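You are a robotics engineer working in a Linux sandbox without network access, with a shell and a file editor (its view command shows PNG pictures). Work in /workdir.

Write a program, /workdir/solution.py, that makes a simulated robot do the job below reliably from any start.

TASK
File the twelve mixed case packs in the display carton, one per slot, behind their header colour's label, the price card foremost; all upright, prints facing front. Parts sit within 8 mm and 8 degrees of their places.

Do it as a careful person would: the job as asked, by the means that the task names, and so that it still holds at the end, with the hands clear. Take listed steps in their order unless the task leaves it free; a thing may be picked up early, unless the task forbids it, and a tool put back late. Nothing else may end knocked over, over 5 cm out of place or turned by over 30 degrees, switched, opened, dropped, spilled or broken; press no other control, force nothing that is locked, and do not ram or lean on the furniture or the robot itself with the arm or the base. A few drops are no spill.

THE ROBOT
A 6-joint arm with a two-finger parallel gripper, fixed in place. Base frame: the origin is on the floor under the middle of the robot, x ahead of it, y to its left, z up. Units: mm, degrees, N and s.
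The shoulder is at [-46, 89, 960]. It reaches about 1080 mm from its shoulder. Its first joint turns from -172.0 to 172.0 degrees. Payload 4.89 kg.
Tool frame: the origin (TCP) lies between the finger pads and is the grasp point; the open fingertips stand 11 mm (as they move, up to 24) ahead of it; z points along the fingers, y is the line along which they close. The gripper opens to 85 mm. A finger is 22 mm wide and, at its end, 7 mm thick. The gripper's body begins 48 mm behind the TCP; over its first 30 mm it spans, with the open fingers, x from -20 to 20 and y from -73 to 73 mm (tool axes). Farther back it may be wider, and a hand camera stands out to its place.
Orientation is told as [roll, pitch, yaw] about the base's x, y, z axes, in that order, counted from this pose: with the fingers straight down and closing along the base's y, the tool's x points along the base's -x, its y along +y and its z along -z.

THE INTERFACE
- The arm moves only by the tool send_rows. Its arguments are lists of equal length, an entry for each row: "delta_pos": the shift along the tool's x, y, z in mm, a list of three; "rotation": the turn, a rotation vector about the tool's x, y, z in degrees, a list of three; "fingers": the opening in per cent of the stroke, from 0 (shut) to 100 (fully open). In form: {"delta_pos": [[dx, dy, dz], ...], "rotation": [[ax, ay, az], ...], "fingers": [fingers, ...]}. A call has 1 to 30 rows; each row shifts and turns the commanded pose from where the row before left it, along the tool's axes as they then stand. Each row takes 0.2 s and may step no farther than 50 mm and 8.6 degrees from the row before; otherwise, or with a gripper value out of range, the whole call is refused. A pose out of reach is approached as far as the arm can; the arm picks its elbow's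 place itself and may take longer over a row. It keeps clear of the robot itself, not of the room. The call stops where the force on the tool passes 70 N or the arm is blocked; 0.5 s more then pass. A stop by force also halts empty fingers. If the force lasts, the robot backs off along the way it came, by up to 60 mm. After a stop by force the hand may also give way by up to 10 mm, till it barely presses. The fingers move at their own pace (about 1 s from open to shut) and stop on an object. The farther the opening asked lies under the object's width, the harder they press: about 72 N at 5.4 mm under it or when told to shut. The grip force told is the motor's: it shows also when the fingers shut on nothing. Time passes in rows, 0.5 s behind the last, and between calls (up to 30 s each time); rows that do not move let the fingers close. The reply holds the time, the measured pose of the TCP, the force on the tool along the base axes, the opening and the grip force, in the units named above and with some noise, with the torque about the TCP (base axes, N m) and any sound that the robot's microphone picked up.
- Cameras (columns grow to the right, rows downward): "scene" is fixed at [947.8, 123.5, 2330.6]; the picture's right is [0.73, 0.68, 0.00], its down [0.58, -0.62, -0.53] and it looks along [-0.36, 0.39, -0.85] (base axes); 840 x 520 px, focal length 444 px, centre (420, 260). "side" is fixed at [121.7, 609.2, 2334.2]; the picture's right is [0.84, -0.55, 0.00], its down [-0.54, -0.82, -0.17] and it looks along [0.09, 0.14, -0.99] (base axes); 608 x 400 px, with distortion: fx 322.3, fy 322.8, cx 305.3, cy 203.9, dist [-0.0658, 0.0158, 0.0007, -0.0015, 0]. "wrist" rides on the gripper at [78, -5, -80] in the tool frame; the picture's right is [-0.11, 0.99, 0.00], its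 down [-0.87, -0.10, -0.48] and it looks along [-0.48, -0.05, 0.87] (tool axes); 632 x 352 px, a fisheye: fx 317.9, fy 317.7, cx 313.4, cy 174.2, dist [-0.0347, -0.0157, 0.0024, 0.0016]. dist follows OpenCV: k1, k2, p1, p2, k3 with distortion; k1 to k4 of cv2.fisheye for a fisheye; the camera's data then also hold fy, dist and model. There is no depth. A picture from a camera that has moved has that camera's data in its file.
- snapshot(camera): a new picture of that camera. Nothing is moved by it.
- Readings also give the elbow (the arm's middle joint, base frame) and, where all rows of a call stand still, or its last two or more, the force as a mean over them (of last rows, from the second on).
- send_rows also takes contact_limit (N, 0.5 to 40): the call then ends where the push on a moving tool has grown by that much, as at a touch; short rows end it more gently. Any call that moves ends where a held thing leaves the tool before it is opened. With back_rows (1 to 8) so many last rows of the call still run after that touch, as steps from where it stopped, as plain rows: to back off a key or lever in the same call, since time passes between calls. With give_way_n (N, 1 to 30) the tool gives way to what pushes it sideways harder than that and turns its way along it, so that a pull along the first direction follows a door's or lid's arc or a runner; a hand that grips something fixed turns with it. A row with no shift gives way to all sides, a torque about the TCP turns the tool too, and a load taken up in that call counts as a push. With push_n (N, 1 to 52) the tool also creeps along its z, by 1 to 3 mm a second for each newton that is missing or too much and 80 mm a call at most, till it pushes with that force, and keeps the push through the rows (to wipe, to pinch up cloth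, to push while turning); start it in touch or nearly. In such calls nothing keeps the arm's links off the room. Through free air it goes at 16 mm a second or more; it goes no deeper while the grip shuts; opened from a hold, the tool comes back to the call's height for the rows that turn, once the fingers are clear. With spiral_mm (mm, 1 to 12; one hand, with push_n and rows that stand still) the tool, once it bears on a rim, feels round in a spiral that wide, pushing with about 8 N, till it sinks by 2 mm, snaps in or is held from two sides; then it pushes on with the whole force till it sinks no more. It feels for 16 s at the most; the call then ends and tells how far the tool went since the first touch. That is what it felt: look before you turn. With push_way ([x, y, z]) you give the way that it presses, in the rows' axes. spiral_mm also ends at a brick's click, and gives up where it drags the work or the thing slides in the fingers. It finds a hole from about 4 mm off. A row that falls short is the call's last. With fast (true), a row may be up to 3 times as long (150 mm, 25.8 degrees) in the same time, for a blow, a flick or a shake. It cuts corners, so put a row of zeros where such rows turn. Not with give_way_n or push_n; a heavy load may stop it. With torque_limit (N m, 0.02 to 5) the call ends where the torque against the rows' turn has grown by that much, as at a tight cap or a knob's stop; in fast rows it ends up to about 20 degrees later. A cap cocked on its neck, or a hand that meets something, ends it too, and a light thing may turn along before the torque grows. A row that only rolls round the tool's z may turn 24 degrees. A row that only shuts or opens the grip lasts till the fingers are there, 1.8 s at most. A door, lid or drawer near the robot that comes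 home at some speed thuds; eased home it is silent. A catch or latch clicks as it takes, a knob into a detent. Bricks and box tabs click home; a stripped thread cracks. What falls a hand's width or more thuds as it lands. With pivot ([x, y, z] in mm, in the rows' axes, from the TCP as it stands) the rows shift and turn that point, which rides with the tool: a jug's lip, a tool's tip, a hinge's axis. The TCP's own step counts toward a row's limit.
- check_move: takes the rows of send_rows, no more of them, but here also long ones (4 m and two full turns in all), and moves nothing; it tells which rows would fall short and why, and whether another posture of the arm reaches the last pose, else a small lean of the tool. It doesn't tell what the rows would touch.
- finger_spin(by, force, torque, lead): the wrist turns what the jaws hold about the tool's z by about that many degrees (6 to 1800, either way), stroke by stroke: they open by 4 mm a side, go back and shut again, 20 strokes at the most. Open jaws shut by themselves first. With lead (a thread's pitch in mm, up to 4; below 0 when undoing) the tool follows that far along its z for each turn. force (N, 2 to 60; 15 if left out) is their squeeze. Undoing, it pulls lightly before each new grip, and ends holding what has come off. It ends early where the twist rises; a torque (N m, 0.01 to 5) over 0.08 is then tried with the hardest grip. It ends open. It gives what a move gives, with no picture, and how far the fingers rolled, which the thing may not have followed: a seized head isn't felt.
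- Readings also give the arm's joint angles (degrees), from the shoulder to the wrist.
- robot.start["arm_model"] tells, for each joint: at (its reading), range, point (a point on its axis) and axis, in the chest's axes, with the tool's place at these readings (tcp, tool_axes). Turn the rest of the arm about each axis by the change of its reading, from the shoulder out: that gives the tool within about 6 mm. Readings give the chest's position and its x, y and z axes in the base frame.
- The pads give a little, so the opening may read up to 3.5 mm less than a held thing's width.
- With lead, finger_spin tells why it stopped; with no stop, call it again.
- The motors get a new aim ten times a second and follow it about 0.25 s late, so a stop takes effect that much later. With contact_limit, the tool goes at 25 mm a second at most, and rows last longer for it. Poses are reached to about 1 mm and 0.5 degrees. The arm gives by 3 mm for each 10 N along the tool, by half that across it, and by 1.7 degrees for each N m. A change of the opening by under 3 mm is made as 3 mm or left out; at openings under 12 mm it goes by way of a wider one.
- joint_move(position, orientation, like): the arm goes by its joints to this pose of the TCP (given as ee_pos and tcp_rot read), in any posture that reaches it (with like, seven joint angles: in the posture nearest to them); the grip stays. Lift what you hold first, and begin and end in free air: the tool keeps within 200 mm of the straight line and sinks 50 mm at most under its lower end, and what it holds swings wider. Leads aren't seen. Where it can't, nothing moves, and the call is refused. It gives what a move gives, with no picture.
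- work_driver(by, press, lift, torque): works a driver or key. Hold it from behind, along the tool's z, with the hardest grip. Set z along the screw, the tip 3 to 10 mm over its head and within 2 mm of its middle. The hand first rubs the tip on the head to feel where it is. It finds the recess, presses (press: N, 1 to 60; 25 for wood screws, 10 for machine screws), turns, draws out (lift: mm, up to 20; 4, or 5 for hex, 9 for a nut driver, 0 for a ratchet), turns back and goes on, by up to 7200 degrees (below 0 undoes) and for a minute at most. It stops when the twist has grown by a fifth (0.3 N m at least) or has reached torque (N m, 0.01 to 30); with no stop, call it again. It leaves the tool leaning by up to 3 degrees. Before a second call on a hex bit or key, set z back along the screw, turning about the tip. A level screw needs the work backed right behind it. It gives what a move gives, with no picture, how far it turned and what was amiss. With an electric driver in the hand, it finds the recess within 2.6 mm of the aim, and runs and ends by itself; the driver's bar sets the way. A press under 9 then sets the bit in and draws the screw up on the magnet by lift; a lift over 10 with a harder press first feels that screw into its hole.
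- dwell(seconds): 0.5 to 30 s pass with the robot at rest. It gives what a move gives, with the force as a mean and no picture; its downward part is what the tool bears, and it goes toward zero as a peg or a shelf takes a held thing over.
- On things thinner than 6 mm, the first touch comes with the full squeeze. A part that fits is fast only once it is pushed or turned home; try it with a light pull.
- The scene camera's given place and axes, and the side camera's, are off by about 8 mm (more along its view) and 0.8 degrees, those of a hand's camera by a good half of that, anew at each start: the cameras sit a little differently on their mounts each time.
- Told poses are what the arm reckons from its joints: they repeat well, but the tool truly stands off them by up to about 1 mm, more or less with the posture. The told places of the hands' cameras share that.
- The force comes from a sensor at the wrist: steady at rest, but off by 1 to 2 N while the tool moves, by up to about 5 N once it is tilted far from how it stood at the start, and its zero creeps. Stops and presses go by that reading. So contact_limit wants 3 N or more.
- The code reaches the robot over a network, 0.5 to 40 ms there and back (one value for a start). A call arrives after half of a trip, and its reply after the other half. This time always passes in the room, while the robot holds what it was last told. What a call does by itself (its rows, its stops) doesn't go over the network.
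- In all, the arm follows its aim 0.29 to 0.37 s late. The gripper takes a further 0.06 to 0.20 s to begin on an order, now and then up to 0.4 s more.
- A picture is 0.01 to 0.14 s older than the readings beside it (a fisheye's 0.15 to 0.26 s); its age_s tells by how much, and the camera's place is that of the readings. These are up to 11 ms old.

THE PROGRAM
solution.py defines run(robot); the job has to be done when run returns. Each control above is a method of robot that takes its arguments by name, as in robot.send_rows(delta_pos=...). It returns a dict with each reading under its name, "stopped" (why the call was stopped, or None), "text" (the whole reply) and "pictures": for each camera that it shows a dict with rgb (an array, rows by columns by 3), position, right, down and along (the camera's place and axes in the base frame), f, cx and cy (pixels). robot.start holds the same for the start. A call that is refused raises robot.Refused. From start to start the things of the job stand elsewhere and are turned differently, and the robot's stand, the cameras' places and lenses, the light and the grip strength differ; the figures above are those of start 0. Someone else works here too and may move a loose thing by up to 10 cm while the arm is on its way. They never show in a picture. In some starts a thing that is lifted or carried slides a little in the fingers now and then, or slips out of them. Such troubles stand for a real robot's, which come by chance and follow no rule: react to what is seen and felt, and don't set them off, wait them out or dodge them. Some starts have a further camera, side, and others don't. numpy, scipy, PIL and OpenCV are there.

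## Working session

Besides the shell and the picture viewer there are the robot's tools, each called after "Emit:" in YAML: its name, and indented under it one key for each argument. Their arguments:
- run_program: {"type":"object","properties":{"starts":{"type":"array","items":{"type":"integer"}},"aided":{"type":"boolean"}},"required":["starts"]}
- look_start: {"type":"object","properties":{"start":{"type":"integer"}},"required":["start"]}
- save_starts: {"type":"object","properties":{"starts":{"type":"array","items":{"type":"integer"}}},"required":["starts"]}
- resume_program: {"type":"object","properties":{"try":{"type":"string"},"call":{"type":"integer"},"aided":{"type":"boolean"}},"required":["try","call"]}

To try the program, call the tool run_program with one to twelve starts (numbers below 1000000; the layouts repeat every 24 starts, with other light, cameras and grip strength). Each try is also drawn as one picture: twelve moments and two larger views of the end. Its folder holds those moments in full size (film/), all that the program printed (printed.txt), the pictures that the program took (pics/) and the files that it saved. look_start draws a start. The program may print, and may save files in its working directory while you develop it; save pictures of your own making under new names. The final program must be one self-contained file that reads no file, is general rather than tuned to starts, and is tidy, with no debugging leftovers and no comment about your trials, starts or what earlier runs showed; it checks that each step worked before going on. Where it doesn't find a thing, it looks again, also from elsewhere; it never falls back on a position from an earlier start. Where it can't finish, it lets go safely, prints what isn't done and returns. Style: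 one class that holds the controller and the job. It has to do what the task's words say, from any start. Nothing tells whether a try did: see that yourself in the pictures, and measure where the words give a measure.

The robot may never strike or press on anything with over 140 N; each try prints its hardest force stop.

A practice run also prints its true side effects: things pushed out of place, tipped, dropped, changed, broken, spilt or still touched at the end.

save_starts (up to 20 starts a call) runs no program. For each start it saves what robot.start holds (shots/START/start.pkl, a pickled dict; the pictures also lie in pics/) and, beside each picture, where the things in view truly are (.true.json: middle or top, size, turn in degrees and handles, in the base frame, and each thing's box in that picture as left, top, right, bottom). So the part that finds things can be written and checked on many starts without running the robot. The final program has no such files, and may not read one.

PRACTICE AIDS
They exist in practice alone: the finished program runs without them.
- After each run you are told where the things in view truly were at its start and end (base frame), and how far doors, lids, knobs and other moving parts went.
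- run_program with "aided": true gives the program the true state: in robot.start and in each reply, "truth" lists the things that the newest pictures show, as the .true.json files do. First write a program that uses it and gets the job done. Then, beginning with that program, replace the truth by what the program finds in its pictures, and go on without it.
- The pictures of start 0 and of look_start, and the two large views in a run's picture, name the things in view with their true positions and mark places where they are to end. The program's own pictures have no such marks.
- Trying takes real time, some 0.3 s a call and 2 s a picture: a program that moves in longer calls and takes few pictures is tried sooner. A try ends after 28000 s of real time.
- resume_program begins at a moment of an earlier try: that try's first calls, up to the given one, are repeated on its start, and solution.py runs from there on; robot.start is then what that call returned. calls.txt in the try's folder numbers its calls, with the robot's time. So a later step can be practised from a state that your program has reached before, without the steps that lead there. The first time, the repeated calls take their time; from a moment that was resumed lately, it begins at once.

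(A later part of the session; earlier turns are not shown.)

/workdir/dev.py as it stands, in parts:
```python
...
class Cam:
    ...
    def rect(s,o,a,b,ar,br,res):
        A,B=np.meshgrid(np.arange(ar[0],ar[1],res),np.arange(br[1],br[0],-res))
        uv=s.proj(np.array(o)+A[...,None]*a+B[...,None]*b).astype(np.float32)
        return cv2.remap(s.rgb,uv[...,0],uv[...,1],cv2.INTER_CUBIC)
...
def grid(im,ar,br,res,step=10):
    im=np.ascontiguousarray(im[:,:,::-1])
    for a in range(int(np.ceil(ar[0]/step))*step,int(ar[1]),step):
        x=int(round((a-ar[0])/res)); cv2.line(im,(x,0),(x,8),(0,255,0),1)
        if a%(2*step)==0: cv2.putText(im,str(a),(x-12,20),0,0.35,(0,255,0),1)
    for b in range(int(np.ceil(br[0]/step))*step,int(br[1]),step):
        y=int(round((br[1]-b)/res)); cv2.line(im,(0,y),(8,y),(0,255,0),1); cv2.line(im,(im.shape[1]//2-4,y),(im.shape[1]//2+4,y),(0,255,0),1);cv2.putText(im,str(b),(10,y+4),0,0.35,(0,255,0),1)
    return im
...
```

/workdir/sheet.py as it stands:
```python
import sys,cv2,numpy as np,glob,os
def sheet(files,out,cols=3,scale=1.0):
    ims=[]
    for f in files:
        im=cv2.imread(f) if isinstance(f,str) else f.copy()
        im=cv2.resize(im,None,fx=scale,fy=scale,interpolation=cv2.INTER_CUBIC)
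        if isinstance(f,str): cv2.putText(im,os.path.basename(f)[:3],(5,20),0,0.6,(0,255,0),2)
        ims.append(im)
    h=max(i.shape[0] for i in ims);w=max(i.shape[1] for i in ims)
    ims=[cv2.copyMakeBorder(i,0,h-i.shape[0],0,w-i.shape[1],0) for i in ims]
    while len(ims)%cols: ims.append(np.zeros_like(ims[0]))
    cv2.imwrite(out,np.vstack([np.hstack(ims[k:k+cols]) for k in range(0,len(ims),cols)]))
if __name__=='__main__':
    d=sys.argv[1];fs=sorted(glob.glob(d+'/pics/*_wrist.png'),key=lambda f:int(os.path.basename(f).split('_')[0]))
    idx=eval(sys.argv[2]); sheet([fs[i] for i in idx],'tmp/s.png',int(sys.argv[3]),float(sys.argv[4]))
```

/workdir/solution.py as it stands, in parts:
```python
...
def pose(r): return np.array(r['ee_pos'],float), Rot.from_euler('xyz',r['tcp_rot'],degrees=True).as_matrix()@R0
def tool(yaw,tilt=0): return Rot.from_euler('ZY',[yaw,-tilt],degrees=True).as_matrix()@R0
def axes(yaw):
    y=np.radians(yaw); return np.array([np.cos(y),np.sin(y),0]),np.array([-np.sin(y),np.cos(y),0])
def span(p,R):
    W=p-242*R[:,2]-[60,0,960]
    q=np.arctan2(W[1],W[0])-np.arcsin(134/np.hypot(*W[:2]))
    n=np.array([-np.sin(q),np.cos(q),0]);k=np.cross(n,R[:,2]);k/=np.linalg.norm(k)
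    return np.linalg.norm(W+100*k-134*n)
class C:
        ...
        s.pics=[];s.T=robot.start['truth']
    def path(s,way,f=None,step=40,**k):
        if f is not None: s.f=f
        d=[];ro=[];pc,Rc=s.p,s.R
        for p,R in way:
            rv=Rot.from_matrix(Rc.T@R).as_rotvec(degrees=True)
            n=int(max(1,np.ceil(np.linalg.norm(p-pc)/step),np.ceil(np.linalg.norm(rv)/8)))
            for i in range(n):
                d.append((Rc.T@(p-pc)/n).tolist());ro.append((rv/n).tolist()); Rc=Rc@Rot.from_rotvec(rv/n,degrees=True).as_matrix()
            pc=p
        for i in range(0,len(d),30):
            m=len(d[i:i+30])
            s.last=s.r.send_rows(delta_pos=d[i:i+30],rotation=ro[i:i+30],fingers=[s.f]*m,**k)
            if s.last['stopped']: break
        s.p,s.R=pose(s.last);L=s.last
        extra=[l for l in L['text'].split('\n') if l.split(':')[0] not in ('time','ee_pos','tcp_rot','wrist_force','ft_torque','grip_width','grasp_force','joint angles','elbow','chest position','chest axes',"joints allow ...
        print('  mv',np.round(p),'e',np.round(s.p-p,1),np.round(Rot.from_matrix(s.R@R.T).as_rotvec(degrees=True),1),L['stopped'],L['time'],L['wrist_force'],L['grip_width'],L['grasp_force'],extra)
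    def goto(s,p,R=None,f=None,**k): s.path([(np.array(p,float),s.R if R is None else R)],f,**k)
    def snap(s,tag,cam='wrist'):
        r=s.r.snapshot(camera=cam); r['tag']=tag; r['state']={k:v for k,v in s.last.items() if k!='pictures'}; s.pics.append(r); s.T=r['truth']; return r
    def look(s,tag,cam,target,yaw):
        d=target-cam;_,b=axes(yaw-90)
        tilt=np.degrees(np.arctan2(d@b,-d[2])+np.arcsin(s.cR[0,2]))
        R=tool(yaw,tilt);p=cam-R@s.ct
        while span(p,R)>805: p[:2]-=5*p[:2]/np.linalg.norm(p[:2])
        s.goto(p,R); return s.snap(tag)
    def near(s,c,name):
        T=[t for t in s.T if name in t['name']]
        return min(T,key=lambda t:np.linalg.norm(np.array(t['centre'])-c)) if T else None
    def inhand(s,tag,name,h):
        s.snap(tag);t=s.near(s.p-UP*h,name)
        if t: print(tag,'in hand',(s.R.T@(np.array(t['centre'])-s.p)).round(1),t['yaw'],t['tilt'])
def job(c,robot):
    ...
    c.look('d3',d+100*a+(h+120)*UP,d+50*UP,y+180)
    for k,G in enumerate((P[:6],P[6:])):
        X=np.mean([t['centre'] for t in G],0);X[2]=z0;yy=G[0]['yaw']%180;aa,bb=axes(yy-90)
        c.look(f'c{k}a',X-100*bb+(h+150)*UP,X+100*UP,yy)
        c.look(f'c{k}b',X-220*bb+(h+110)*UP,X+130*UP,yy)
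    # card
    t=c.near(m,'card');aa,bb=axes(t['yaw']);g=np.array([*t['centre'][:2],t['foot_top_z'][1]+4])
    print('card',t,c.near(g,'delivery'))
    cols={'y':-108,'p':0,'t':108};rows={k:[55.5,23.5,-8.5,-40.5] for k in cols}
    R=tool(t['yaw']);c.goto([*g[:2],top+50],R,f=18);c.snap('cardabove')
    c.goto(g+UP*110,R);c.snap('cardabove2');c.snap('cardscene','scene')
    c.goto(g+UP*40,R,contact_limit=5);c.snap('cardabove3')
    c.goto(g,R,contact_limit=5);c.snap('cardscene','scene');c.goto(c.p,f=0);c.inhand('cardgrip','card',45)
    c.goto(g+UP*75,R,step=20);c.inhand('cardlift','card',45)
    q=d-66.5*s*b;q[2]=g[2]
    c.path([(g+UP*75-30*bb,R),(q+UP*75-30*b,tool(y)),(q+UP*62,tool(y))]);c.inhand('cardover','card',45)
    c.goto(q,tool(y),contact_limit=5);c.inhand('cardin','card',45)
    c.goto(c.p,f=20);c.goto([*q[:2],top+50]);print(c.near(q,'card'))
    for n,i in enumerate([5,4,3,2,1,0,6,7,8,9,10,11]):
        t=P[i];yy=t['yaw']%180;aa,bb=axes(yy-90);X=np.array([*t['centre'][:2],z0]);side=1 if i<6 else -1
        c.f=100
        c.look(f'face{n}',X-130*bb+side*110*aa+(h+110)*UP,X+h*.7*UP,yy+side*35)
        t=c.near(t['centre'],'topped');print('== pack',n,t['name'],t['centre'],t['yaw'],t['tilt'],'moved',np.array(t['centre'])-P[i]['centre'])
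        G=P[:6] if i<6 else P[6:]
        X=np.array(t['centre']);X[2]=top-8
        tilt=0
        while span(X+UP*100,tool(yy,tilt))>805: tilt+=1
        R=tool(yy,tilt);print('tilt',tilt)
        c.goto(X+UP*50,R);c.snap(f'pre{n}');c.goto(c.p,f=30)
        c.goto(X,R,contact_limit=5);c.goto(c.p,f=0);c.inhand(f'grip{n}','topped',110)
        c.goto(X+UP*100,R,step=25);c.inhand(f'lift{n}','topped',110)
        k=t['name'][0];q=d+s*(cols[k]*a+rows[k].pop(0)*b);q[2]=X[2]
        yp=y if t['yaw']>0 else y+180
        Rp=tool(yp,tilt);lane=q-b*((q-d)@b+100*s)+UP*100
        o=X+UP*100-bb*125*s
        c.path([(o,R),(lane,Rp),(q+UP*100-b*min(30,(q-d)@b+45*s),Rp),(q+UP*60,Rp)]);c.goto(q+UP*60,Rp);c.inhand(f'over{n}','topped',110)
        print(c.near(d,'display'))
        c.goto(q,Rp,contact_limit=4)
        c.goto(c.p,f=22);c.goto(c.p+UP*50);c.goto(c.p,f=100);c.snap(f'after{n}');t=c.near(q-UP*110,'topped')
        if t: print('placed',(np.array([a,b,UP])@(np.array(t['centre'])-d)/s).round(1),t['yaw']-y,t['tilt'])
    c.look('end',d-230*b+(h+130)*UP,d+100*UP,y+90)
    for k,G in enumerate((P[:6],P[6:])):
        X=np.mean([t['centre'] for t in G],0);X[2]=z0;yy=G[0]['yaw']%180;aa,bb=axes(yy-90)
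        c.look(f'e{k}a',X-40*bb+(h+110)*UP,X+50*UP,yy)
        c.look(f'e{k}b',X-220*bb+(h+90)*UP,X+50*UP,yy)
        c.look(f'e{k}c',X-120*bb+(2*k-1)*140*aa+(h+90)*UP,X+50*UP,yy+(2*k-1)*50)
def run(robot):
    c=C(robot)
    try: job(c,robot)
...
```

View /workdir/tmp/s.png

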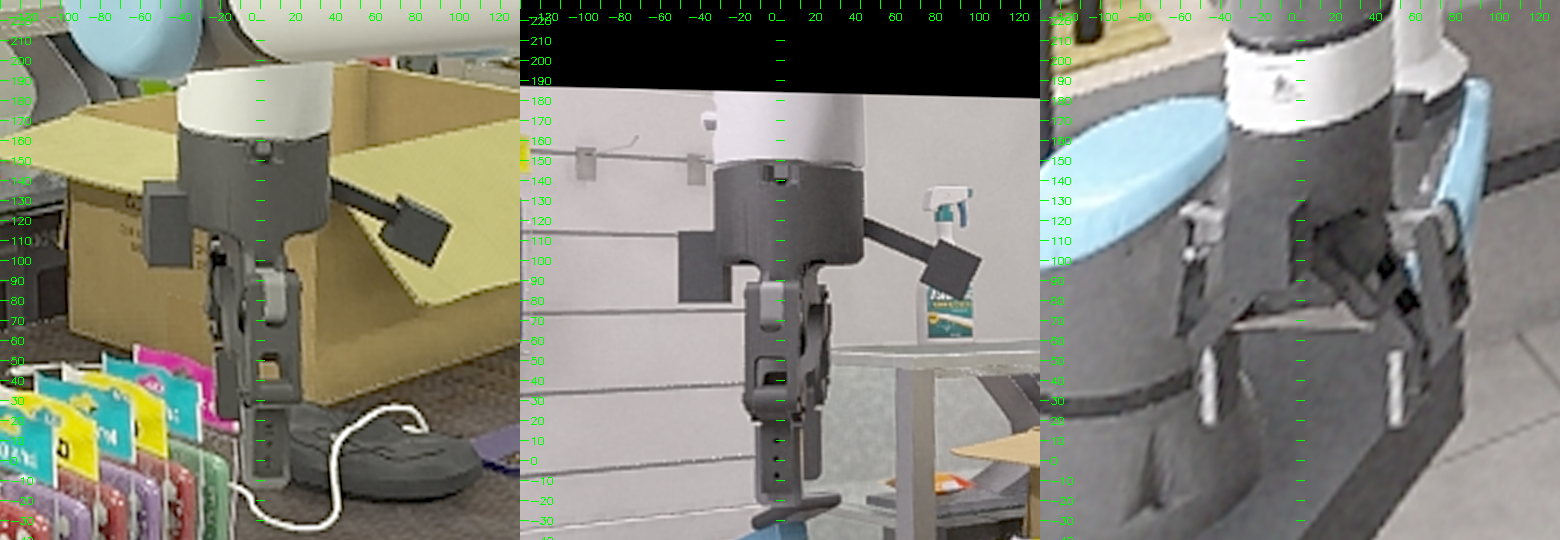

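```bash
cd /workdir && python3 - <<'E'
src=open('solution.py').read()
head=src[:src.index("    # card\n")]
head=head.replace("        for i in range(0,len(d),30):","        if settle: d+=[[0,0,0]]*settle;ro+=[[0,0,0]]*settle\n        for i in range(0,len(d),30):").replace("step=40,**k","step=40,settle=0,**k")
head=head.replace("s.p,s.R=pose(s.last);L=s.last","pm,Rm=pose(s.last);L=s.last;s.p,s.R=(pm,Rm) if L['stopped'] or np.linalg.norm(pm-p)>5 else (p,R);s.pm,s.Rm=pm,Rm")
head=head.replace("np.round(s.p-p,1),np.round(Rot.from_matrix(s.R@R.T).as_rotvec(degrees=True),1),L['stopped']","np.round(pm-p,1),np.round(Rot.from_matrix(Rm@R.T).as_rotvec(degrees=True),1)").replace("('time',","('time','mean force',").replace("extra=[l for","extra=[l[:110] for")
head=head.replace("(s.R.T@(np.array(t['centre'])-s.p)).round(1)","(s.Rm.T@(np.array(t['centre'])-s.pm)).round(1)")
body='''    cols={'y':-108,'p':0,'t':108};rows={k:[55.5,23.5,-8.5,-40.5] for k in cols}
    card=[t for t in T if 'card' in t['name']][0]
    def docard(off):
        t=card;aa,bb=axes(t['yaw']);g=np.array([*t['centre'][:2],t['foot_top_z'][1]+4])+off*aa
        R=tool(t['yaw']);c.goto([*g[:2],top+50],R,f=18);c.snap('cardabove')
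        t2=c.near(g,'card');print('card',t['centre'],t2 and t2['centre'])
        if t2 and np.linalg.norm(np.array(t2['centre'])-t['centre'])>4: raise Stop('card moved')
        c.goto(g+UP*40,R,contact_limit=5);c.snap('cardabove3')
        if c.last['stopped']: raise Stop('card approach')
        c.goto(g,R,contact_limit=5);c.goto(c.p,f=0);c.inhand('cardgrip','card',45)
        c.goto(g+UP*75,R,step=20);c.inhand('cardlift','card',45)
        q=d-66.5*s*b+off*a;q[2]=g[2]
        c.path([(g+UP*75-70*bb,R),(q+UP*75-70*b,tool(y)),(q+UP*62,tool(y))],settle=2);c.inhand('cardover','card',45)
        if c.last['stopped']: raise Stop('card carry')
        c.goto(q,tool(y),contact_limit=5);c.inhand('cardin','card',45)
        if c.p[2]>q[2]+15: raise Stop('card insert')
        c.goto(c.p,f=16);c.goto([*q[:2],top+50]);c.goto(c.p,f=100);c.snap('cardafter');t=c.near(q,'card')
        if t: print('placed',(np.array([a,b,UP])@(np.array(t['centre'])-d)/s).round(1),t['yaw']-y,t['tilt'])
    done=False
    for n,i in enumerate([6,7,8,9,10,11,5,4,3,2,1,0]):
        if not done and (n==6 or len(rows[P[i]['name'][0]])==2):
            docard(min(0,s*(-85+34*n)-68));done=True
        t=P[i];yy=t['yaw']%180;aa,bb=axes(yy-90);X=np.array([*t['centre'][:2],z0]);side=1 if i<6 else -1
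        c.f=100
        c.look(f'face{n}',X-130*bb+side*110*aa+(h+110)*UP,X+h*.7*UP,yy+side*35)
        t=c.near(t['centre'],'topped');print('== pack',n,t['name'],t['centre'],t['yaw'],t['tilt'],'moved',np.array(t['centre'])-P[i]['centre'])
        if np.linalg.norm(np.array(t['centre'])-P[i]['centre'])>12: raise Stop('pack moved')
        X=np.array(t['centre']);X[2]=top-8
        tilt=0
        while span(X+UP*100,tool(yy,tilt))>805: tilt+=1
        R=tool(yy,tilt);print('tilt',tilt)
        c.goto(X+UP*50,R);c.snap(f'pre{n}');c.goto(c.p,f=30)
        c.goto(X,R,contact_limit=5)
        if c.last['stopped']: raise Stop('approach')
        c.goto(c.p,f=0);c.inhand(f'grip{n}','topped',110)
        c.goto(X+UP*100,R,step=25);c.inhand(f'lift{n}','topped',110)
        if c.last['stopped']: raise Stop('lift')
        k=t['name'][0];q=d+s*(cols[k]*a+rows[k].pop(0)*b);q[2]=X[2]
        yp=y if t['yaw']>0 else y+180
        Rp=tool(yp,tilt);lane=q-b*((q-d)@b+110*s)+UP*100
        o=X+UP*100-bb*125*s
        c.path([(o,R),(o-b*max(0,(o-d)@b+110*s),R),(lane,Rp),(q+UP*100-b*min(30,(q-d)@b+45*s),Rp),(q+UP*60,Rp)],settle=2);c.inhand(f'over{n}','topped',110)
        if c.last['stopped']: raise Stop('carry')
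        D2=c.near(d,'display')
        if D2 and np.linalg.norm(np.array(D2['centre'])-D['centre'])>2.5: print(D2);raise Stop('display moved')
        c.goto(q,Rp,contact_limit=4)
        if c.p[2]>q[2]+20: raise Stop('insert')
        c.goto(c.p,f=22);c.goto(c.p+UP*50);c.goto(c.p,f=100);c.snap(f'after{n}');t=c.near(q-UP*110,'topped')
        if t: print('placed',(np.array([a,b,UP])@(np.array(t['centre'])-d)/s).round(1),t['yaw']-y,t['tilt'])
    c.look('end',d-230*b+(h+130)*UP,d+100*UP,y+90)
    for k,G in enumerate((P[:6],P[6:])):
        X=np.mean([t['centre'] for t in G],0);X[2]=z0;yy=G[0]['yaw']%180;aa,bb=axes(yy-90)
        c.look(f'e{k}a',X-40*bb+(h+140)*UP,X+50*UP,yy)
        c.look(f'e{k}b',X-220*bb+(h+90)*UP,X+50*UP,yy)
        c.look(f'e{k}c',X-120*bb+(2*k-1)*140*aa+(h+90)*UP,X+50*UP,yy+(2*k-1)*50)
        c.look(f'e{k}d',X-60*bb+(2*k-1)*50*aa+230*UP,X+50*UP+(2*k-1)*50*aa,yy)
        c.look(f'e{k}e',X-170*bb+(2*k-1)*20*aa+190*UP,X+50*UP,yy)
        c.goto([*c.p[:2],top+60])
class Stop(Exception): pass
def run(robot):
    c=C(robot)
    try: job(c,robot);msg='ok'
    except Stop as e:
        msg=str(e);c.r.dwell(seconds=1);c.snap('stop');c.snap('stop','scene');c.snap('stop','side')
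    finally: pickle.dump(c.pics,open('pics.pkl','wb'))
    print(' '*3000,msg)
'''
open('solution.py','w').write(head+body)
E
```

```text
(no output)
```

Emit:
run_program:
  starts: [1,3,17]
  aided: true

```text
start 1: the program ran to its end; ended at 45 s after 38 calls; force stops 0; side effects: filed b1 is still touched; picture: runs/006_start1/film.png
truly, at the start (base frame, mm): yellow-topped case pack middle [273.0, 851.0, 863.0], turned 49.0 degrees; teal-topped case pack middle [247.0, 872.0, 863.0], turned 49.0 degrees; pink-topped case pack middle [222.0, 894.0, 863.0], turned 49.0 degrees; pink-topped case pack middle [762.0, 390.0, 863.0], turned -137.0 degrees; yellow-topped case pack middle [785.0, 366.0, 863.0], turned -137.0 degrees; teal-topped case pack middle [348.0, 786.0, 863.0], turned 49.0 degrees; pink-topped case pack middle [693.0, 463.0, 863.0], turned -137.0 degrees; yellow-topped case pack middle [715.0, 439.0, 863.0], turned -137.0 degrees; teal-topped case pack middle [297.0, 830.0, 863.0], turned 49.0 degrees; yellow-topped case pack middle [322.0, 808.0, 863.0], turned 49.0 degrees; teal-topped case pack middle [738.0, 415.0, 863.0], turned -137.0 degrees; pink-topped case pack middle [807.0, 343.0, 863.0], turned -137.0 degrees; price card middle [688.0, 349.0, 793.0], turned -47.0 degrees; display carton middle [494.0, 608.0, 772.0], turned -35.0 degrees
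truly, at the end (base frame, mm): yellow-topped case pack middle [273.0, 851.0, 863.0], turned 49.0 degrees; teal-topped case pack middle [247.0, 872.0, 863.0], turned 49.0 degrees; pink-topped case pack middle [222.0, 894.0, 863.0], turned 49.0 degrees; pink-topped case pack middle [762.0, 390.0, 863.0], turned -137.0 degrees; yellow-topped case pack middle [785.0, 366.0, 863.0], turned -137.0 degrees; teal-topped case pack middle [348.0, 786.0, 863.0], turned 49.0 degrees; pink-topped case pack middle [524.0, 654.0, 912.0], turned -35.0 degrees; yellow-topped case pack middle [715.0, 439.0, 863.0], turned -137.0 degrees; teal-topped case pack middle [297.0, 830.0, 863.0], turned 49.0 degrees; yellow-topped case pack middle [322.0, 808.0, 863.0], turned 49.0 degrees; teal-topped case pack middle [738.0, 415.0, 863.0], turned -137.0 degrees; pink-topped case pack middle [807.0, 343.0, 863.0], turned -137.0 degrees; price card middle [688.0, 349.0, 793.0], turned -47.0 degrees; display carton middle [494.0, 608.0, 772.0], turned -35.0 degrees; packed phone case middle [667.0, 773.0, 750.0], turned -37.0 degrees; empty yellow-topped sleeve middle [574.0, 864.0, 745.0]
                                                                                                                                                                                                                                                                                                                                                                                                                                                                                                                                                                                                                                                                                                                                                                                                                                                                                                                                                                                                                                                                                                                                                                                                                                                             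                                                                                                                                                                                                                                                                                                                                                                                                                                                                                                                                                                                                                                                                                                                                                                                                                                                                                                                                                                                                                                                                                                                                                                                                                                                                                                                                insert

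start 3: the program ran to its end; ended at 151 s after 106 calls; force stops 0; side effects: price card is still touched; picture: runs/006_start3/film.png
truly, at the start (base frame, mm): yellow-topped case pack middle [185.0, 825.0, 874.0], turned 54.0 degrees; teal-topped case pack middle [756.0, 335.0, 874.0], turned 53.0 degrees; pink-topped case pack middle [785.0, 313.0, 874.0], turned 53.0 degrees; pink-topped case pack middle [244.0, 782.0, 874.0], turned 54.0 degrees; yellow-topped case pack middle [274.0, 760.0, 874.0], turned 54.0 degrees; teal-topped case pack middle [156.0, 846.0, 874.0], turned 54.0 degrees; pink-topped case pack middle [698.0, 380.0, 874.0], turned -127.0 degrees; yellow-topped case pack middle [215.0, 803.0, 874.0], turned -126.0 degrees; teal-topped case pack middle [640.0, 424.0, 874.0], turned -127.0 degrees; yellow-topped case pack middle [728.0, 357.0, 874.0], turned -127.0 degrees; teal-topped case pack middle [670.0, 402.0, 874.0], turned -127.0 degrees; pink-topped case pack middle [303.0, 739.0, 874.0], turned -126.0 degrees; price card middle [661.0, 295.0, 796.0], turned -37.0 degrees; display carton middle [475.0, 570.0, 773.0], turned -39.0 degrees
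truly, at the end (base frame, mm): yellow-topped case pack middle [185.0, 825.0, 874.0], turned 54.0 degrees; teal-topped case pack middle [753.0, 338.0, 874.0], turned 53.0 degrees; pink-topped case pack middle [782.0, 316.0, 874.0], turned 53.0 degrees; pink-topped case pack middle [244.0, 782.0, 874.0], turned 54.0 degrees; yellow-topped case pack middle [274.0, 760.0, 874.0], turned 54.0 degrees; teal-topped case pack middle [156.0, 846.0, 874.0], turned 54.0 degrees; pink-topped case pack middle [515.0, 619.0, 874.0], turned -39.0 degrees; yellow-topped case pack middle [215.0, 803.0, 874.0], turned -126.0 degrees; teal-topped case pack middle [601.0, 542.0, 874.0], turned -39.0 degrees; yellow-topped case pack middle [423.0, 690.0, 874.0], turned -39.0 degrees; teal-topped case pack middle [580.0, 515.0, 874.0], turned -39.0 degrees; pink-topped case pack middle [303.0, 739.0, 874.0], turned -126.0 degrees; price card middle [428.0, 517.0, 846.0], turned -39.0 degrees; display carton middle [475.0, 570.0, 773.0], turned -39.0 degrees; packed phone case middle [658.0, 737.0, 748.0], turned -39.0 degrees; delivery carton middle [221.0, 775.0, 773.0], turned -36.0 degrees
                                                                                                                                                                                                                                                                                                                                                                                                                                                                                                                                                                                                                                                                                                                                                                                                                                                                                                                                                                                                                                                                                                                                                                                                                                                     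                                                                                                                                                                                                                                                                                                                                                                                                                                                                                                                                                                                                                                                                                                                                                                                                                                                                                                                                                                                                                                                                                                                                                                                                                                                                                                                                   card insert

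start 17: the program ran to its end; ended at 62 s after 48 calls; force stops 0; side effects: the hand isn't clear of filed a6; picture: runs/006_start17/film.png
truly, at the start (base frame, mm): yellow-topped case pack middle [227.0, 805.0, 874.0], turned 40.0 degrees; teal-topped case pack middle [249.0, 778.0, 874.0], turned 40.0 degrees; pink-topped case pack middle [809.0, 239.0, 874.0], turned -136.0 degrees; pink-topped case pack middle [293.0, 725.0, 874.0], turned 40.0 degrees; yellow-topped case pack middle [688.0, 362.0, 874.0], turned 44.0 degrees; teal-topped case pack middle [717.0, 333.0, 874.0], turned -136.0 degrees; pink-topped case pack middle [765.0, 283.0, 874.0], turned 44.0 degrees; yellow-topped case pack middle [337.0, 672.0, 874.0], turned 40.0 degrees; teal-topped case pack middle [276.0, 746.0, 874.0], turned 40.0 degrees; yellow-topped case pack middle [737.0, 313.0, 874.0], turned 44.0 degrees; teal-topped case pack middle [785.0, 263.0, 874.0], turned -135.0 degrees; pink-topped case pack middle [315.0, 699.0, 874.0], turned -140.0 degrees; price card middle [690.0, 238.0, 800.0], turned -46.0 degrees; delivery carton middle [738.0, 285.0, 778.0], turned -45.0 degrees; display carton middle [515.0, 515.0, 778.0], turned -36.0 degrees
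truly, at the end (base frame, mm): yellow-topped case pack middle [227.0, 805.0, 874.0], turned 40.0 degrees; teal-topped case pack middle [249.0, 778.0, 874.0], turned 40.0 degrees; pink-topped case pack middle [808.0, 239.0, 874.0], turned -136.0 degrees; pink-topped case pack middle [293.0, 725.0, 874.0], turned 40.0 degrees; yellow-topped case pack middle [461.0, 629.0, 874.0], turned -36.0 degrees; teal-topped case pack middle [717.0, 333.0, 874.0], turned -136.0 degrees; pink-topped case pack middle [765.0, 284.0, 874.0], turned 44.0 degrees; yellow-topped case pack middle [337.0, 672.0, 874.0], turned 40.0 degrees; teal-topped case pack middle [276.0, 746.0, 874.0], turned 40.0 degrees; yellow-topped case pack middle [740.0, 310.0, 874.0], turned 44.0 degrees; teal-topped case pack middle [785.0, 264.0, 874.0], turned -136.0 degrees; pink-topped case pack middle [315.0, 699.0, 874.0], turned -140.0 degrees; price card middle [689.0, 239.0, 800.0], turned -46.0 degrees; delivery carton middle [737.0, 286.0, 778.0], turned -46.0 degrees; sponge middle [978.0, 345.0, 765.0]; display carton middle [515.0, 515.0, 778.0], turned -36.0 degrees
                                                                                                                                                                                                                                                                                                                                                                                                                                                                                                                                                                                                                                                                                                                                                                                                                                                                                                                                                                                                                                                                                                                                                                                                                                                                                     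                                                                                                                                                                                                                                                                                                                                                                                                                                                                                                                                                                                                                                                                                                                                                                                                                                                                                                                                                                                                                                                                                                                                                                                                                                                                                                      approach
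```

```bash
cd /workdir; grep -A20 '== pack 0' runs/006_start1/printed.txt | cut -c1-150; echo; grep -A22 '== pack 0' runs/006_start17/printed.txt | cut -c1-150; echo;  grep -v '  mv' runs/006_start3/printed.txt | cut -c1-100; tail -16 runs/006_start3/printed.txt | cut -c1-150 | grep mv
```

```text
== pack 0 pink-topped case pack [693.0, 463.0, 863.0] -137.0 2 moved [0. 0. 0.]
tilt 0
  mv [ 693.  463. 1020.] e [-0.5 -0.3 -1.5] [0.2 0.1 0.2] 28.5 [0.0, -0.4, -0.1] 85.1 0.1 []
  mv [ 693.  463. 1020.] e [-0.6 -0.3 -1.5] [0.2 0.1 0.2] 30.2 [-0.1, -0.6, -0.2] 25.8 0.0 []
  mv [693. 463. 970.] e [ 0.2  0.2 -1.3] [0.2 0.1 0.2] 32.8 [0.0, -0.4, 0.2] 25.8 0.4 []
  mv [693. 463. 970.] e [ 0.1  0.3 -1.2] [0.4 0.2 0.2] 34.5 [-0.4, 0.2, 0.3] 1.9 82.5 []
grip0 in hand [ -0.2   1.3 105.8] -137.0 1
  mv [ 693.  463. 1070.] e [ 0.3  0.4 -0.8] [0.2 0.1 0.2] 36.0 [0.3, -0.3, -0.3] 1.9 82.5 []
lift0 in hand [  0.7   1.  106.2] -137.0 0
  mv [ 525.  653. 1030.] e [-0.5  0.5 -0.2] [ 0.1  0.2 -0.2] 41.8 [0.0, -0.2, -0.3] 1.9 82.5 []
over0 in hand [ -0.7  -0.3 105.8] -35.0 0
  mv [525. 653. 970.] e [-0.2 -0.1 46.8] [ 0.4  0.4 -0.2] 43.5 [-0.6, 0.0, 1.0] 1.9 81.4 ['stopped in row 1: the force on the tool changed by as much 
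                                                                                                                                                      

== pack 0 yellow-topped case pack [688.0, 362.0, 874.0] 44.0 2 moved [0. 0. 0.]
tilt 0
  mv [ 688.  362. 1035.] e [ 0.   0.2 -0.4] [0.  0.1 0.1] 31.8 [-0.1, -0.2, 0.3] 85.1 0.1 []
  mv [ 688.  362. 1035.] e [-0.1  0.1 -0.6] [0.  0.1 0.1] 33.5 [-0.9, -0.2, 0.2] 26.0 0.0 []
  mv [688. 362. 985.] e [ 0.2  0.2 -0.3] [0.  0.1 0.1] 36.2 [-0.4, 0.0, 0.6] 26.0 0.4 []
  mv [688. 362. 985.] e [ 0.5 -0.1 -0.3] [-0.4 -0.3  0.2] 38.1 [0.9, -1.1, 0.8] 2.1 80.0 []
grip0 in hand [ 1.000e-01 -0.000e+00  1.107e+02] 44.0 1
  mv [ 688.  362. 1085.] e [ 0.2  0.2 -0.4] [ 0.   0.1 -0. ] 39.6 [-0.4, 0.0, -0.8] 2.1 80.4 []
lift0 in hand [ -0.6   0.5 110.6] 44.0 0
  mv [ 459.  626. 1045.] e [-0.3 -0.4 -0.9] [ 0.1  0.1 -0.1] 44.9 [-0.7, -0.5, 0.1] 2.1 79.9 []
over0 in hand [-1.000e-01  6.000e-01  1.111e+02] -36.0 0
  mv [459. 626. 985.] e [-0.2  0.2 -0.5] [ 0.1  0.1 -0.1] 48.1 [-0.1, -0.3, 2.0] 2.1 80.5 []
  mv [459. 626. 985.] e [-0.3  0.2 -0.5] [ 0.1  0.1 -0.1] 49.1 [0.2, 0.2, 0.7] 18.8 0.2 []
  mv [ 459.  626. 1035.] e [-0.3  0.1 -1. ] [ 0.1  0.1 -0.1] 50.2 [-0.4, 0.2, 0.1] 18.8 0.2 []
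  mv [ 459.  626. 1035.] e [-0.4  0.  -0.9] [ 0.1  0.1 -0.1] 52.1 [-0.3, 0.2, 0.0] 85.1 0.0 []
placed [-108.2   59.1  122.3] 0.0 2
  mv [ 646.  336. 1047.] e [-0.  -0.2 -0.5] [-0.1 -0.2  0.1] 54.8 [0.1, 0.5, -0.4] 85.1 0.1 []
== pack 1 teal-topped case pack [717.0, 333.0, 874.0] -136.0 2 moved [0. 0. 0.]
tilt 0
  mv [ 717.  333. 1035.] e [-0.2  0.4 -0.8] [0.  0.  0.2] 56.5 [-0.1, 0.0, -0.1] 85.1 0.1 []
  mv [ 717.  333. 1035.] e [-0.2  0.4 -0.8] [0.  0.  0.2] 58.2 [-0.7, 0.1, 0.2] 26.0 0.1 []
  mv [717. 333. 985.] e [ 0.3  0.4 26.2] [0.  0.  0.2] 60.1 [-0.4, 0.0, 0.4] 26.0 0.0 ['stopped in row 2: the force on the tool changed by as much as 
                                                                                                                                                      

{'name': 'display carton', 'centre': [475.0, 570.0, 773.0], 'size': [354.0, 172.0, 61.0], 'yaw': -39
== pack 0 teal-topped case pack [640.0, 424.0, 874.0] -127.0 2 moved [0. 0. 0.]
tilt 0
grip0 in hand [ -1.1  -0.5 118.6] -127.0 1
lift0 in hand [ -1.7   0.  118.4] -127.0 0
over0 in hand [ -1.5  -0.2 118.8] -39.0 0
placed [107.1  53.3 122.7] 0.0 1
== pack 1 teal-topped case pack [668.0, 402.0, 874.0] -127.0 2 moved [-2.  0.  0.]
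tilt 0
grip1 in hand [ -0.3  -0.3 118.9] -127.0 1
lift1 in hand [ -0.7  -0.3 118.4] -127.0 0
over1 in hand [ -0.6  -0.4 119.2] -39.0 0
placed [107.7  21.6 122.7] 0.0 1
== pack 2 pink-topped case pack [697.0, 381.0, 874.0] -127.0 2 moved [-1.  1.  0.]
tilt 0
grip2 in hand [ -1.   -0.6 118.5] -127.0 1
lift2 in hand [2.000e-01 1.000e-01 1.192e+02] -127.0 0
over2 in hand [ -0.8   0.3 119.1] -39.0 0
placed [  0.2  58.6 122.7] 0.0 2
== pack 3 yellow-topped case pack [725.0, 359.0, 874.0] -127.0 2 moved [-3.  2.  0.]
tilt 0
grip3 in hand [ -1.7  -1.  118.5] -127.0 1
lift3 in hand [ -1.5  -0.2 118.6] -127.0 0
over3 in hand [ -1.5  -0.3 119. ] -39.0 0
placed [-107.5   56.1  122.7] 0.0 0
card [661.0, 295.0, 796.0] [658.0, 296.0, 796.0]
cardgrip in hand [-9.8  0.7 50.9] -37.0 1
cardlift in hand [-9.6  0.6 50.8] -37.0 0
cardover in hand [-9.9 -0.3 51.1] -39.0 0
cardin in hand [-10.2   0.8  51.1] -39.0 0
                                                                                                    
  mv [ 422.  690. 1042.] e [ 0.6 -0.1  0. ] [-0.  -0.2 -0.4] 125.0 [-0.4, 0.6, -0.4] 18.8 0.0 []
  mv [ 422.  690. 1042.] e [ 0.6 -0.1  0. ] [-0.  -0.2 -0.4] 126.6 [0.0, 0.7, -0.2] 85.2 0.0 []
  mv [ 651.  303. 1050.] e [-1.2 -1.8 -1.3] [ 0.1 -0.1 -0.5] 131.9 [0.7, 0.4, 0.2] 15.6 0.1 []
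  mv [651. 303. 888.] e [-1.1 -1.4 -0.5] [ 0.1 -0.2 -0.3] 139.1 [0.0, 0.6, 0.9] 15.6 0.1 []
  mv [651. 303. 848.] e [-1.  -1.5 -1.1] [ 0.1 -0.2 -0.3] 141.3 [0.3, -0.1, 1.3] 15.6 0.0 []
  mv [651. 303. 848.] e [-1.  -1.5 -1.1] [ 0.1 -0.2 -0.3] 142.8 [0.1, 0.1, 1.3] 3.1 81.4 []
  mv [651. 303. 923.] e [-0.8 -1.5 -0.2] [ 0.1 -0.2 -0.3] 144.3 [0.9, 0.4, 0.4] 3.1 81.1 []
  mv [420. 522. 910.] e [-0.4  0.1 -0.9] [ 0.  -0.1 -0.4] 148.0 [-0.6, -0.3, 0.9] 3.1 80.9 []
  mv [420. 522. 848.] e [-0.2  0.4 49.1] [ 0.1 -0.1 -0.4] 149.5 [-0.3, 0.0, 0.6] 3.1 81.5 ['stopped in row 1: the force on the tool changed by as much
```

```bash
cd /workdir && cat > show.py <<'E'
import sys,pickle,cv2,numpy as np
from sheet import sheet
P=pickle.load(open(sys.argv[1]+'/pics.pkl','rb'));ims=[]
for t in sys.argv[2].split(','):
    for i,p in enumerate(P):
        if p['tag']==t or str(i)==t:
            for k,v in p['pictures'].items():
                im=np.ascontiguousarray(v['rgb'][::-1,::-1,::-1] if k=='wrist' else v['rgb'][...,::-1]);cv2.putText(im,f"{i} {p['tag']}",(5,20),0,0.6,(0,255,0),2);ims.append(im)
sheet(ims,'tmp/s.png',int(sys.argv[3]),float(sys.argv[4]))
E
python3 show.py runs/006_start3 c1a,face2,pre2,grip2,lift2,over2,after2,over3,cardabove,cardabove3,cardlift,cardover 3 1
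```

```text
(no output)
```

View /workdir/tmp/s.png

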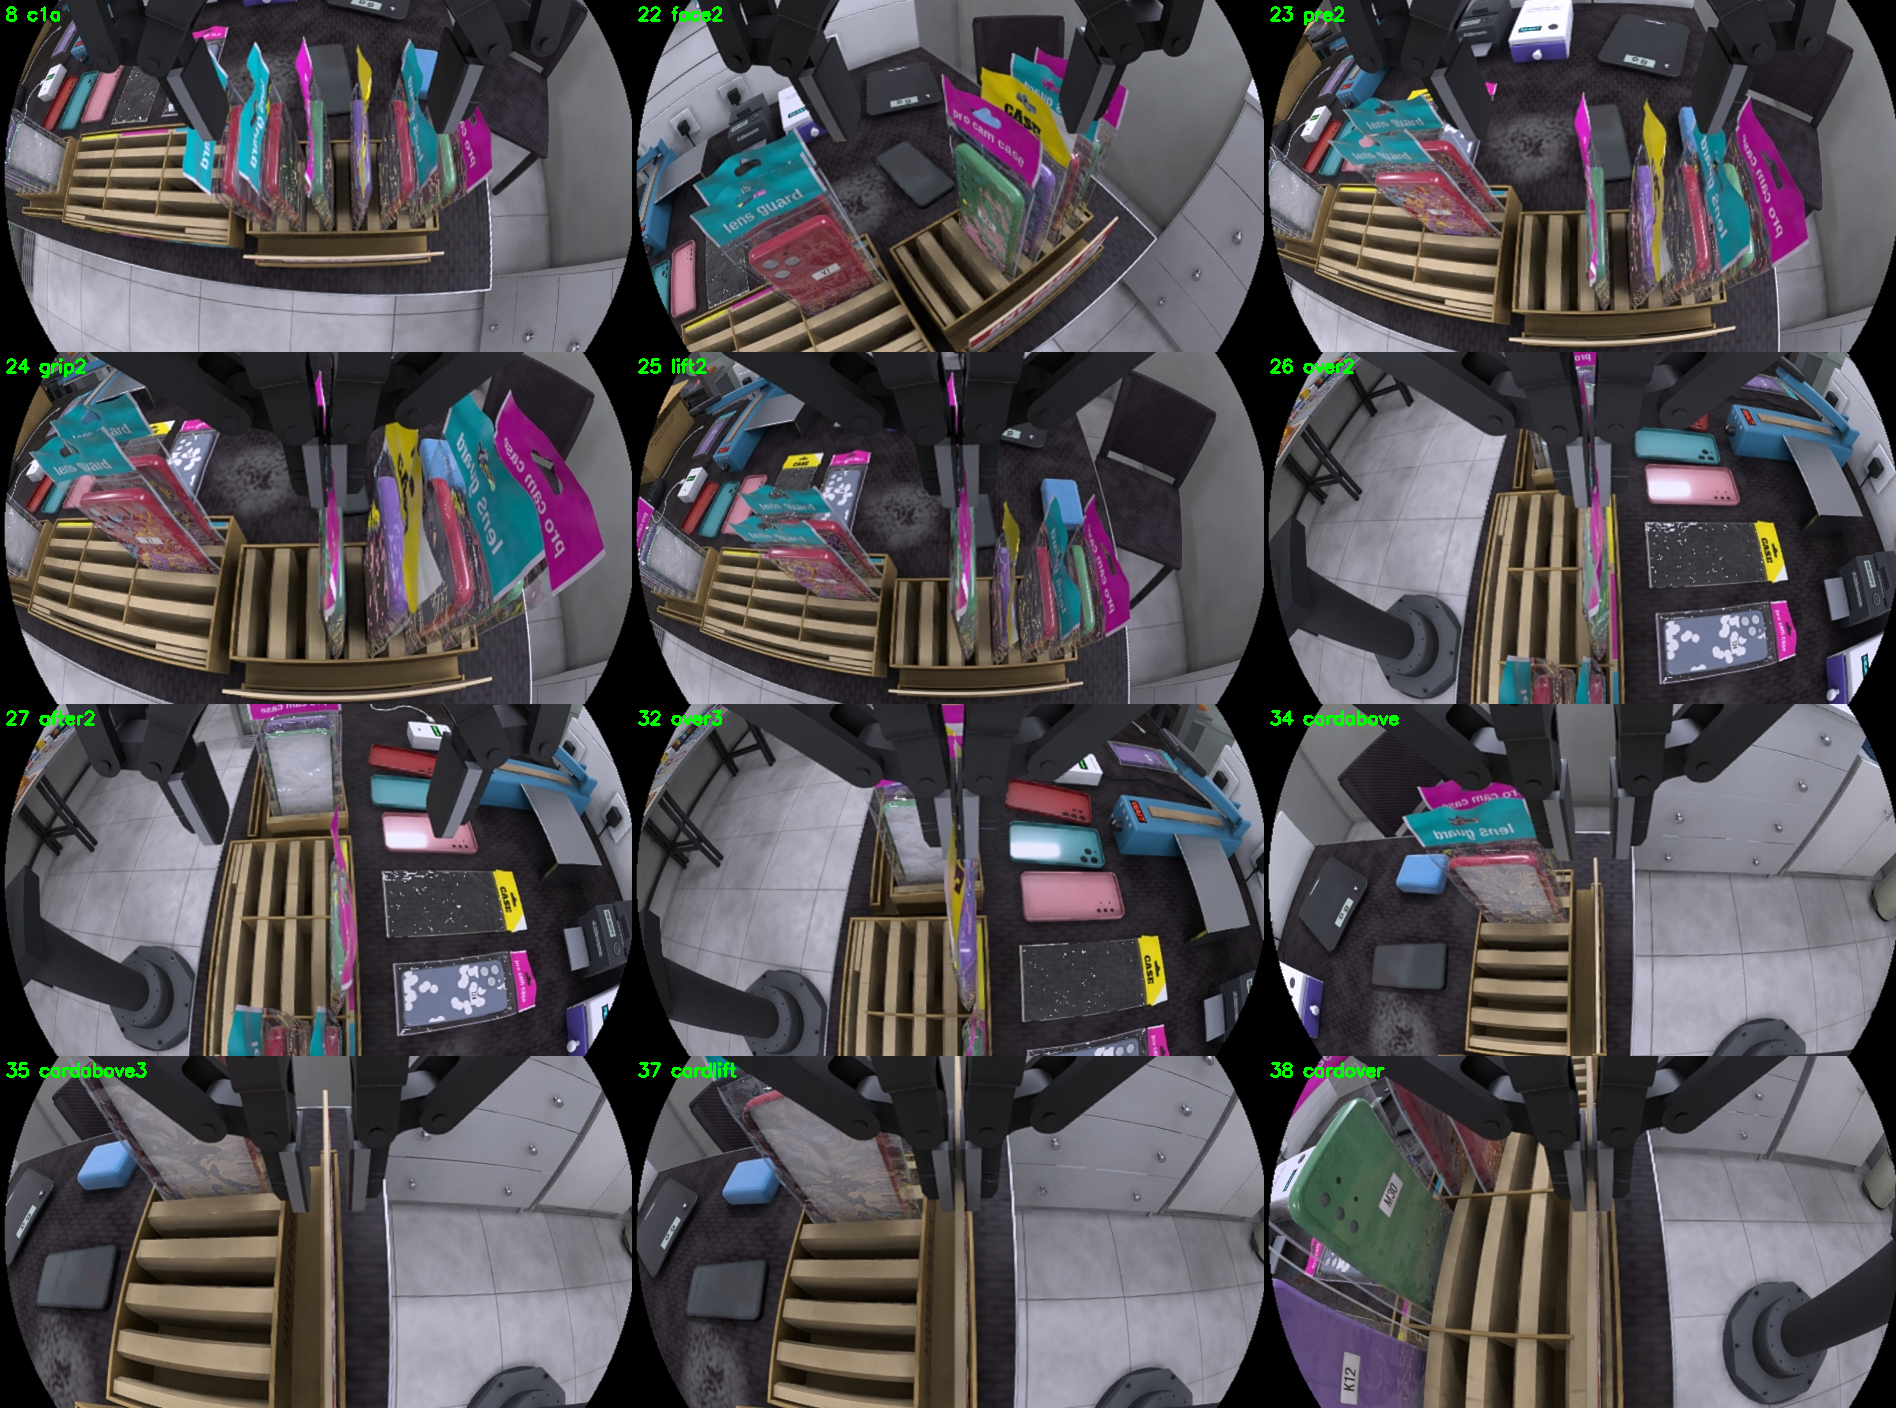

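```bash
cd /workdir && python3 - <<'E'
from dev import *
from sheet import sheet
P=pickle.load(open('runs/006_start3/pics.pkl','rb'))
W={p['tag']:p for p in P if 'wrist' in p['pictures']}
x=np.load('tmp/cal3.npy')
for p in P:
    d=[(t['centre'],t['yaw'],t['size']) for t in p['truth'] if 'delivery' in t['name']]
    if d and p['tag'][:2] in ('c0','c1','ca'): print(p['tag'],d)
s=354/328;ims=[]
for t,c,y in (('cardabove',[701,353],-37),('lift3',[701,353],-37),('c1a',[704,351],-37),('c0a',[221,775],-36)):
    a,b=axes(y);cam=Cam(W[t]['pictures']['wrist'],x);print(t,(np.array([a,b,[0,0,1]])@(cam.t-[*c,742.3])/s).round())
    ims.append(grid(cam.rect([*c,742.3+57*s],a*s,b*s,(-125,125),(-90,90),0.3),(-125,125),(-90,90),0.3))
sheet(ims,'tmp/s.png',2)
E
```

```text
c0a [([221.0, 775.0, 773.0], -36.0, [236.0, 159.0, 61.0])]
c0b [([221.0, 775.0, 773.0], -36.0, [236.0, 159.0, 61.0])]
c1a [([704.0, 351.0, 773.0], -37.0, [236.0, 159.0, 61.0])]
c1b [([704.0, 351.0, 773.0], -37.0, [236.0, 159.0, 61.0])]
cardabove [([701.0, 353.0, 773.0], -37.0, [236.0, 159.0, 61.0])]
cardabove3 [([701.0, 353.0, 773.0], -37.0, [236.0, 159.0, 61.0])]
cardgrip [([701.0, 353.0, 773.0], -37.0, [236.0, 159.0, 61.0])]
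cardlift [([701.0, 353.0, 773.0], -37.0, [236.0, 159.0, 61.0])]
cardover [([221.0, 775.0, 773.0], -36.0, [236.0, 159.0, 61.0])]
cardin [([221.0, 775.0, 773.0], -36.0, [236.0, 159.0, 61.0])]
cardabove [-83. -70. 356.]
lift3 [ 17. -58. 396.]
c1a [ -6. -78. 376.]
c0a [ -6. -78. 376.]
```

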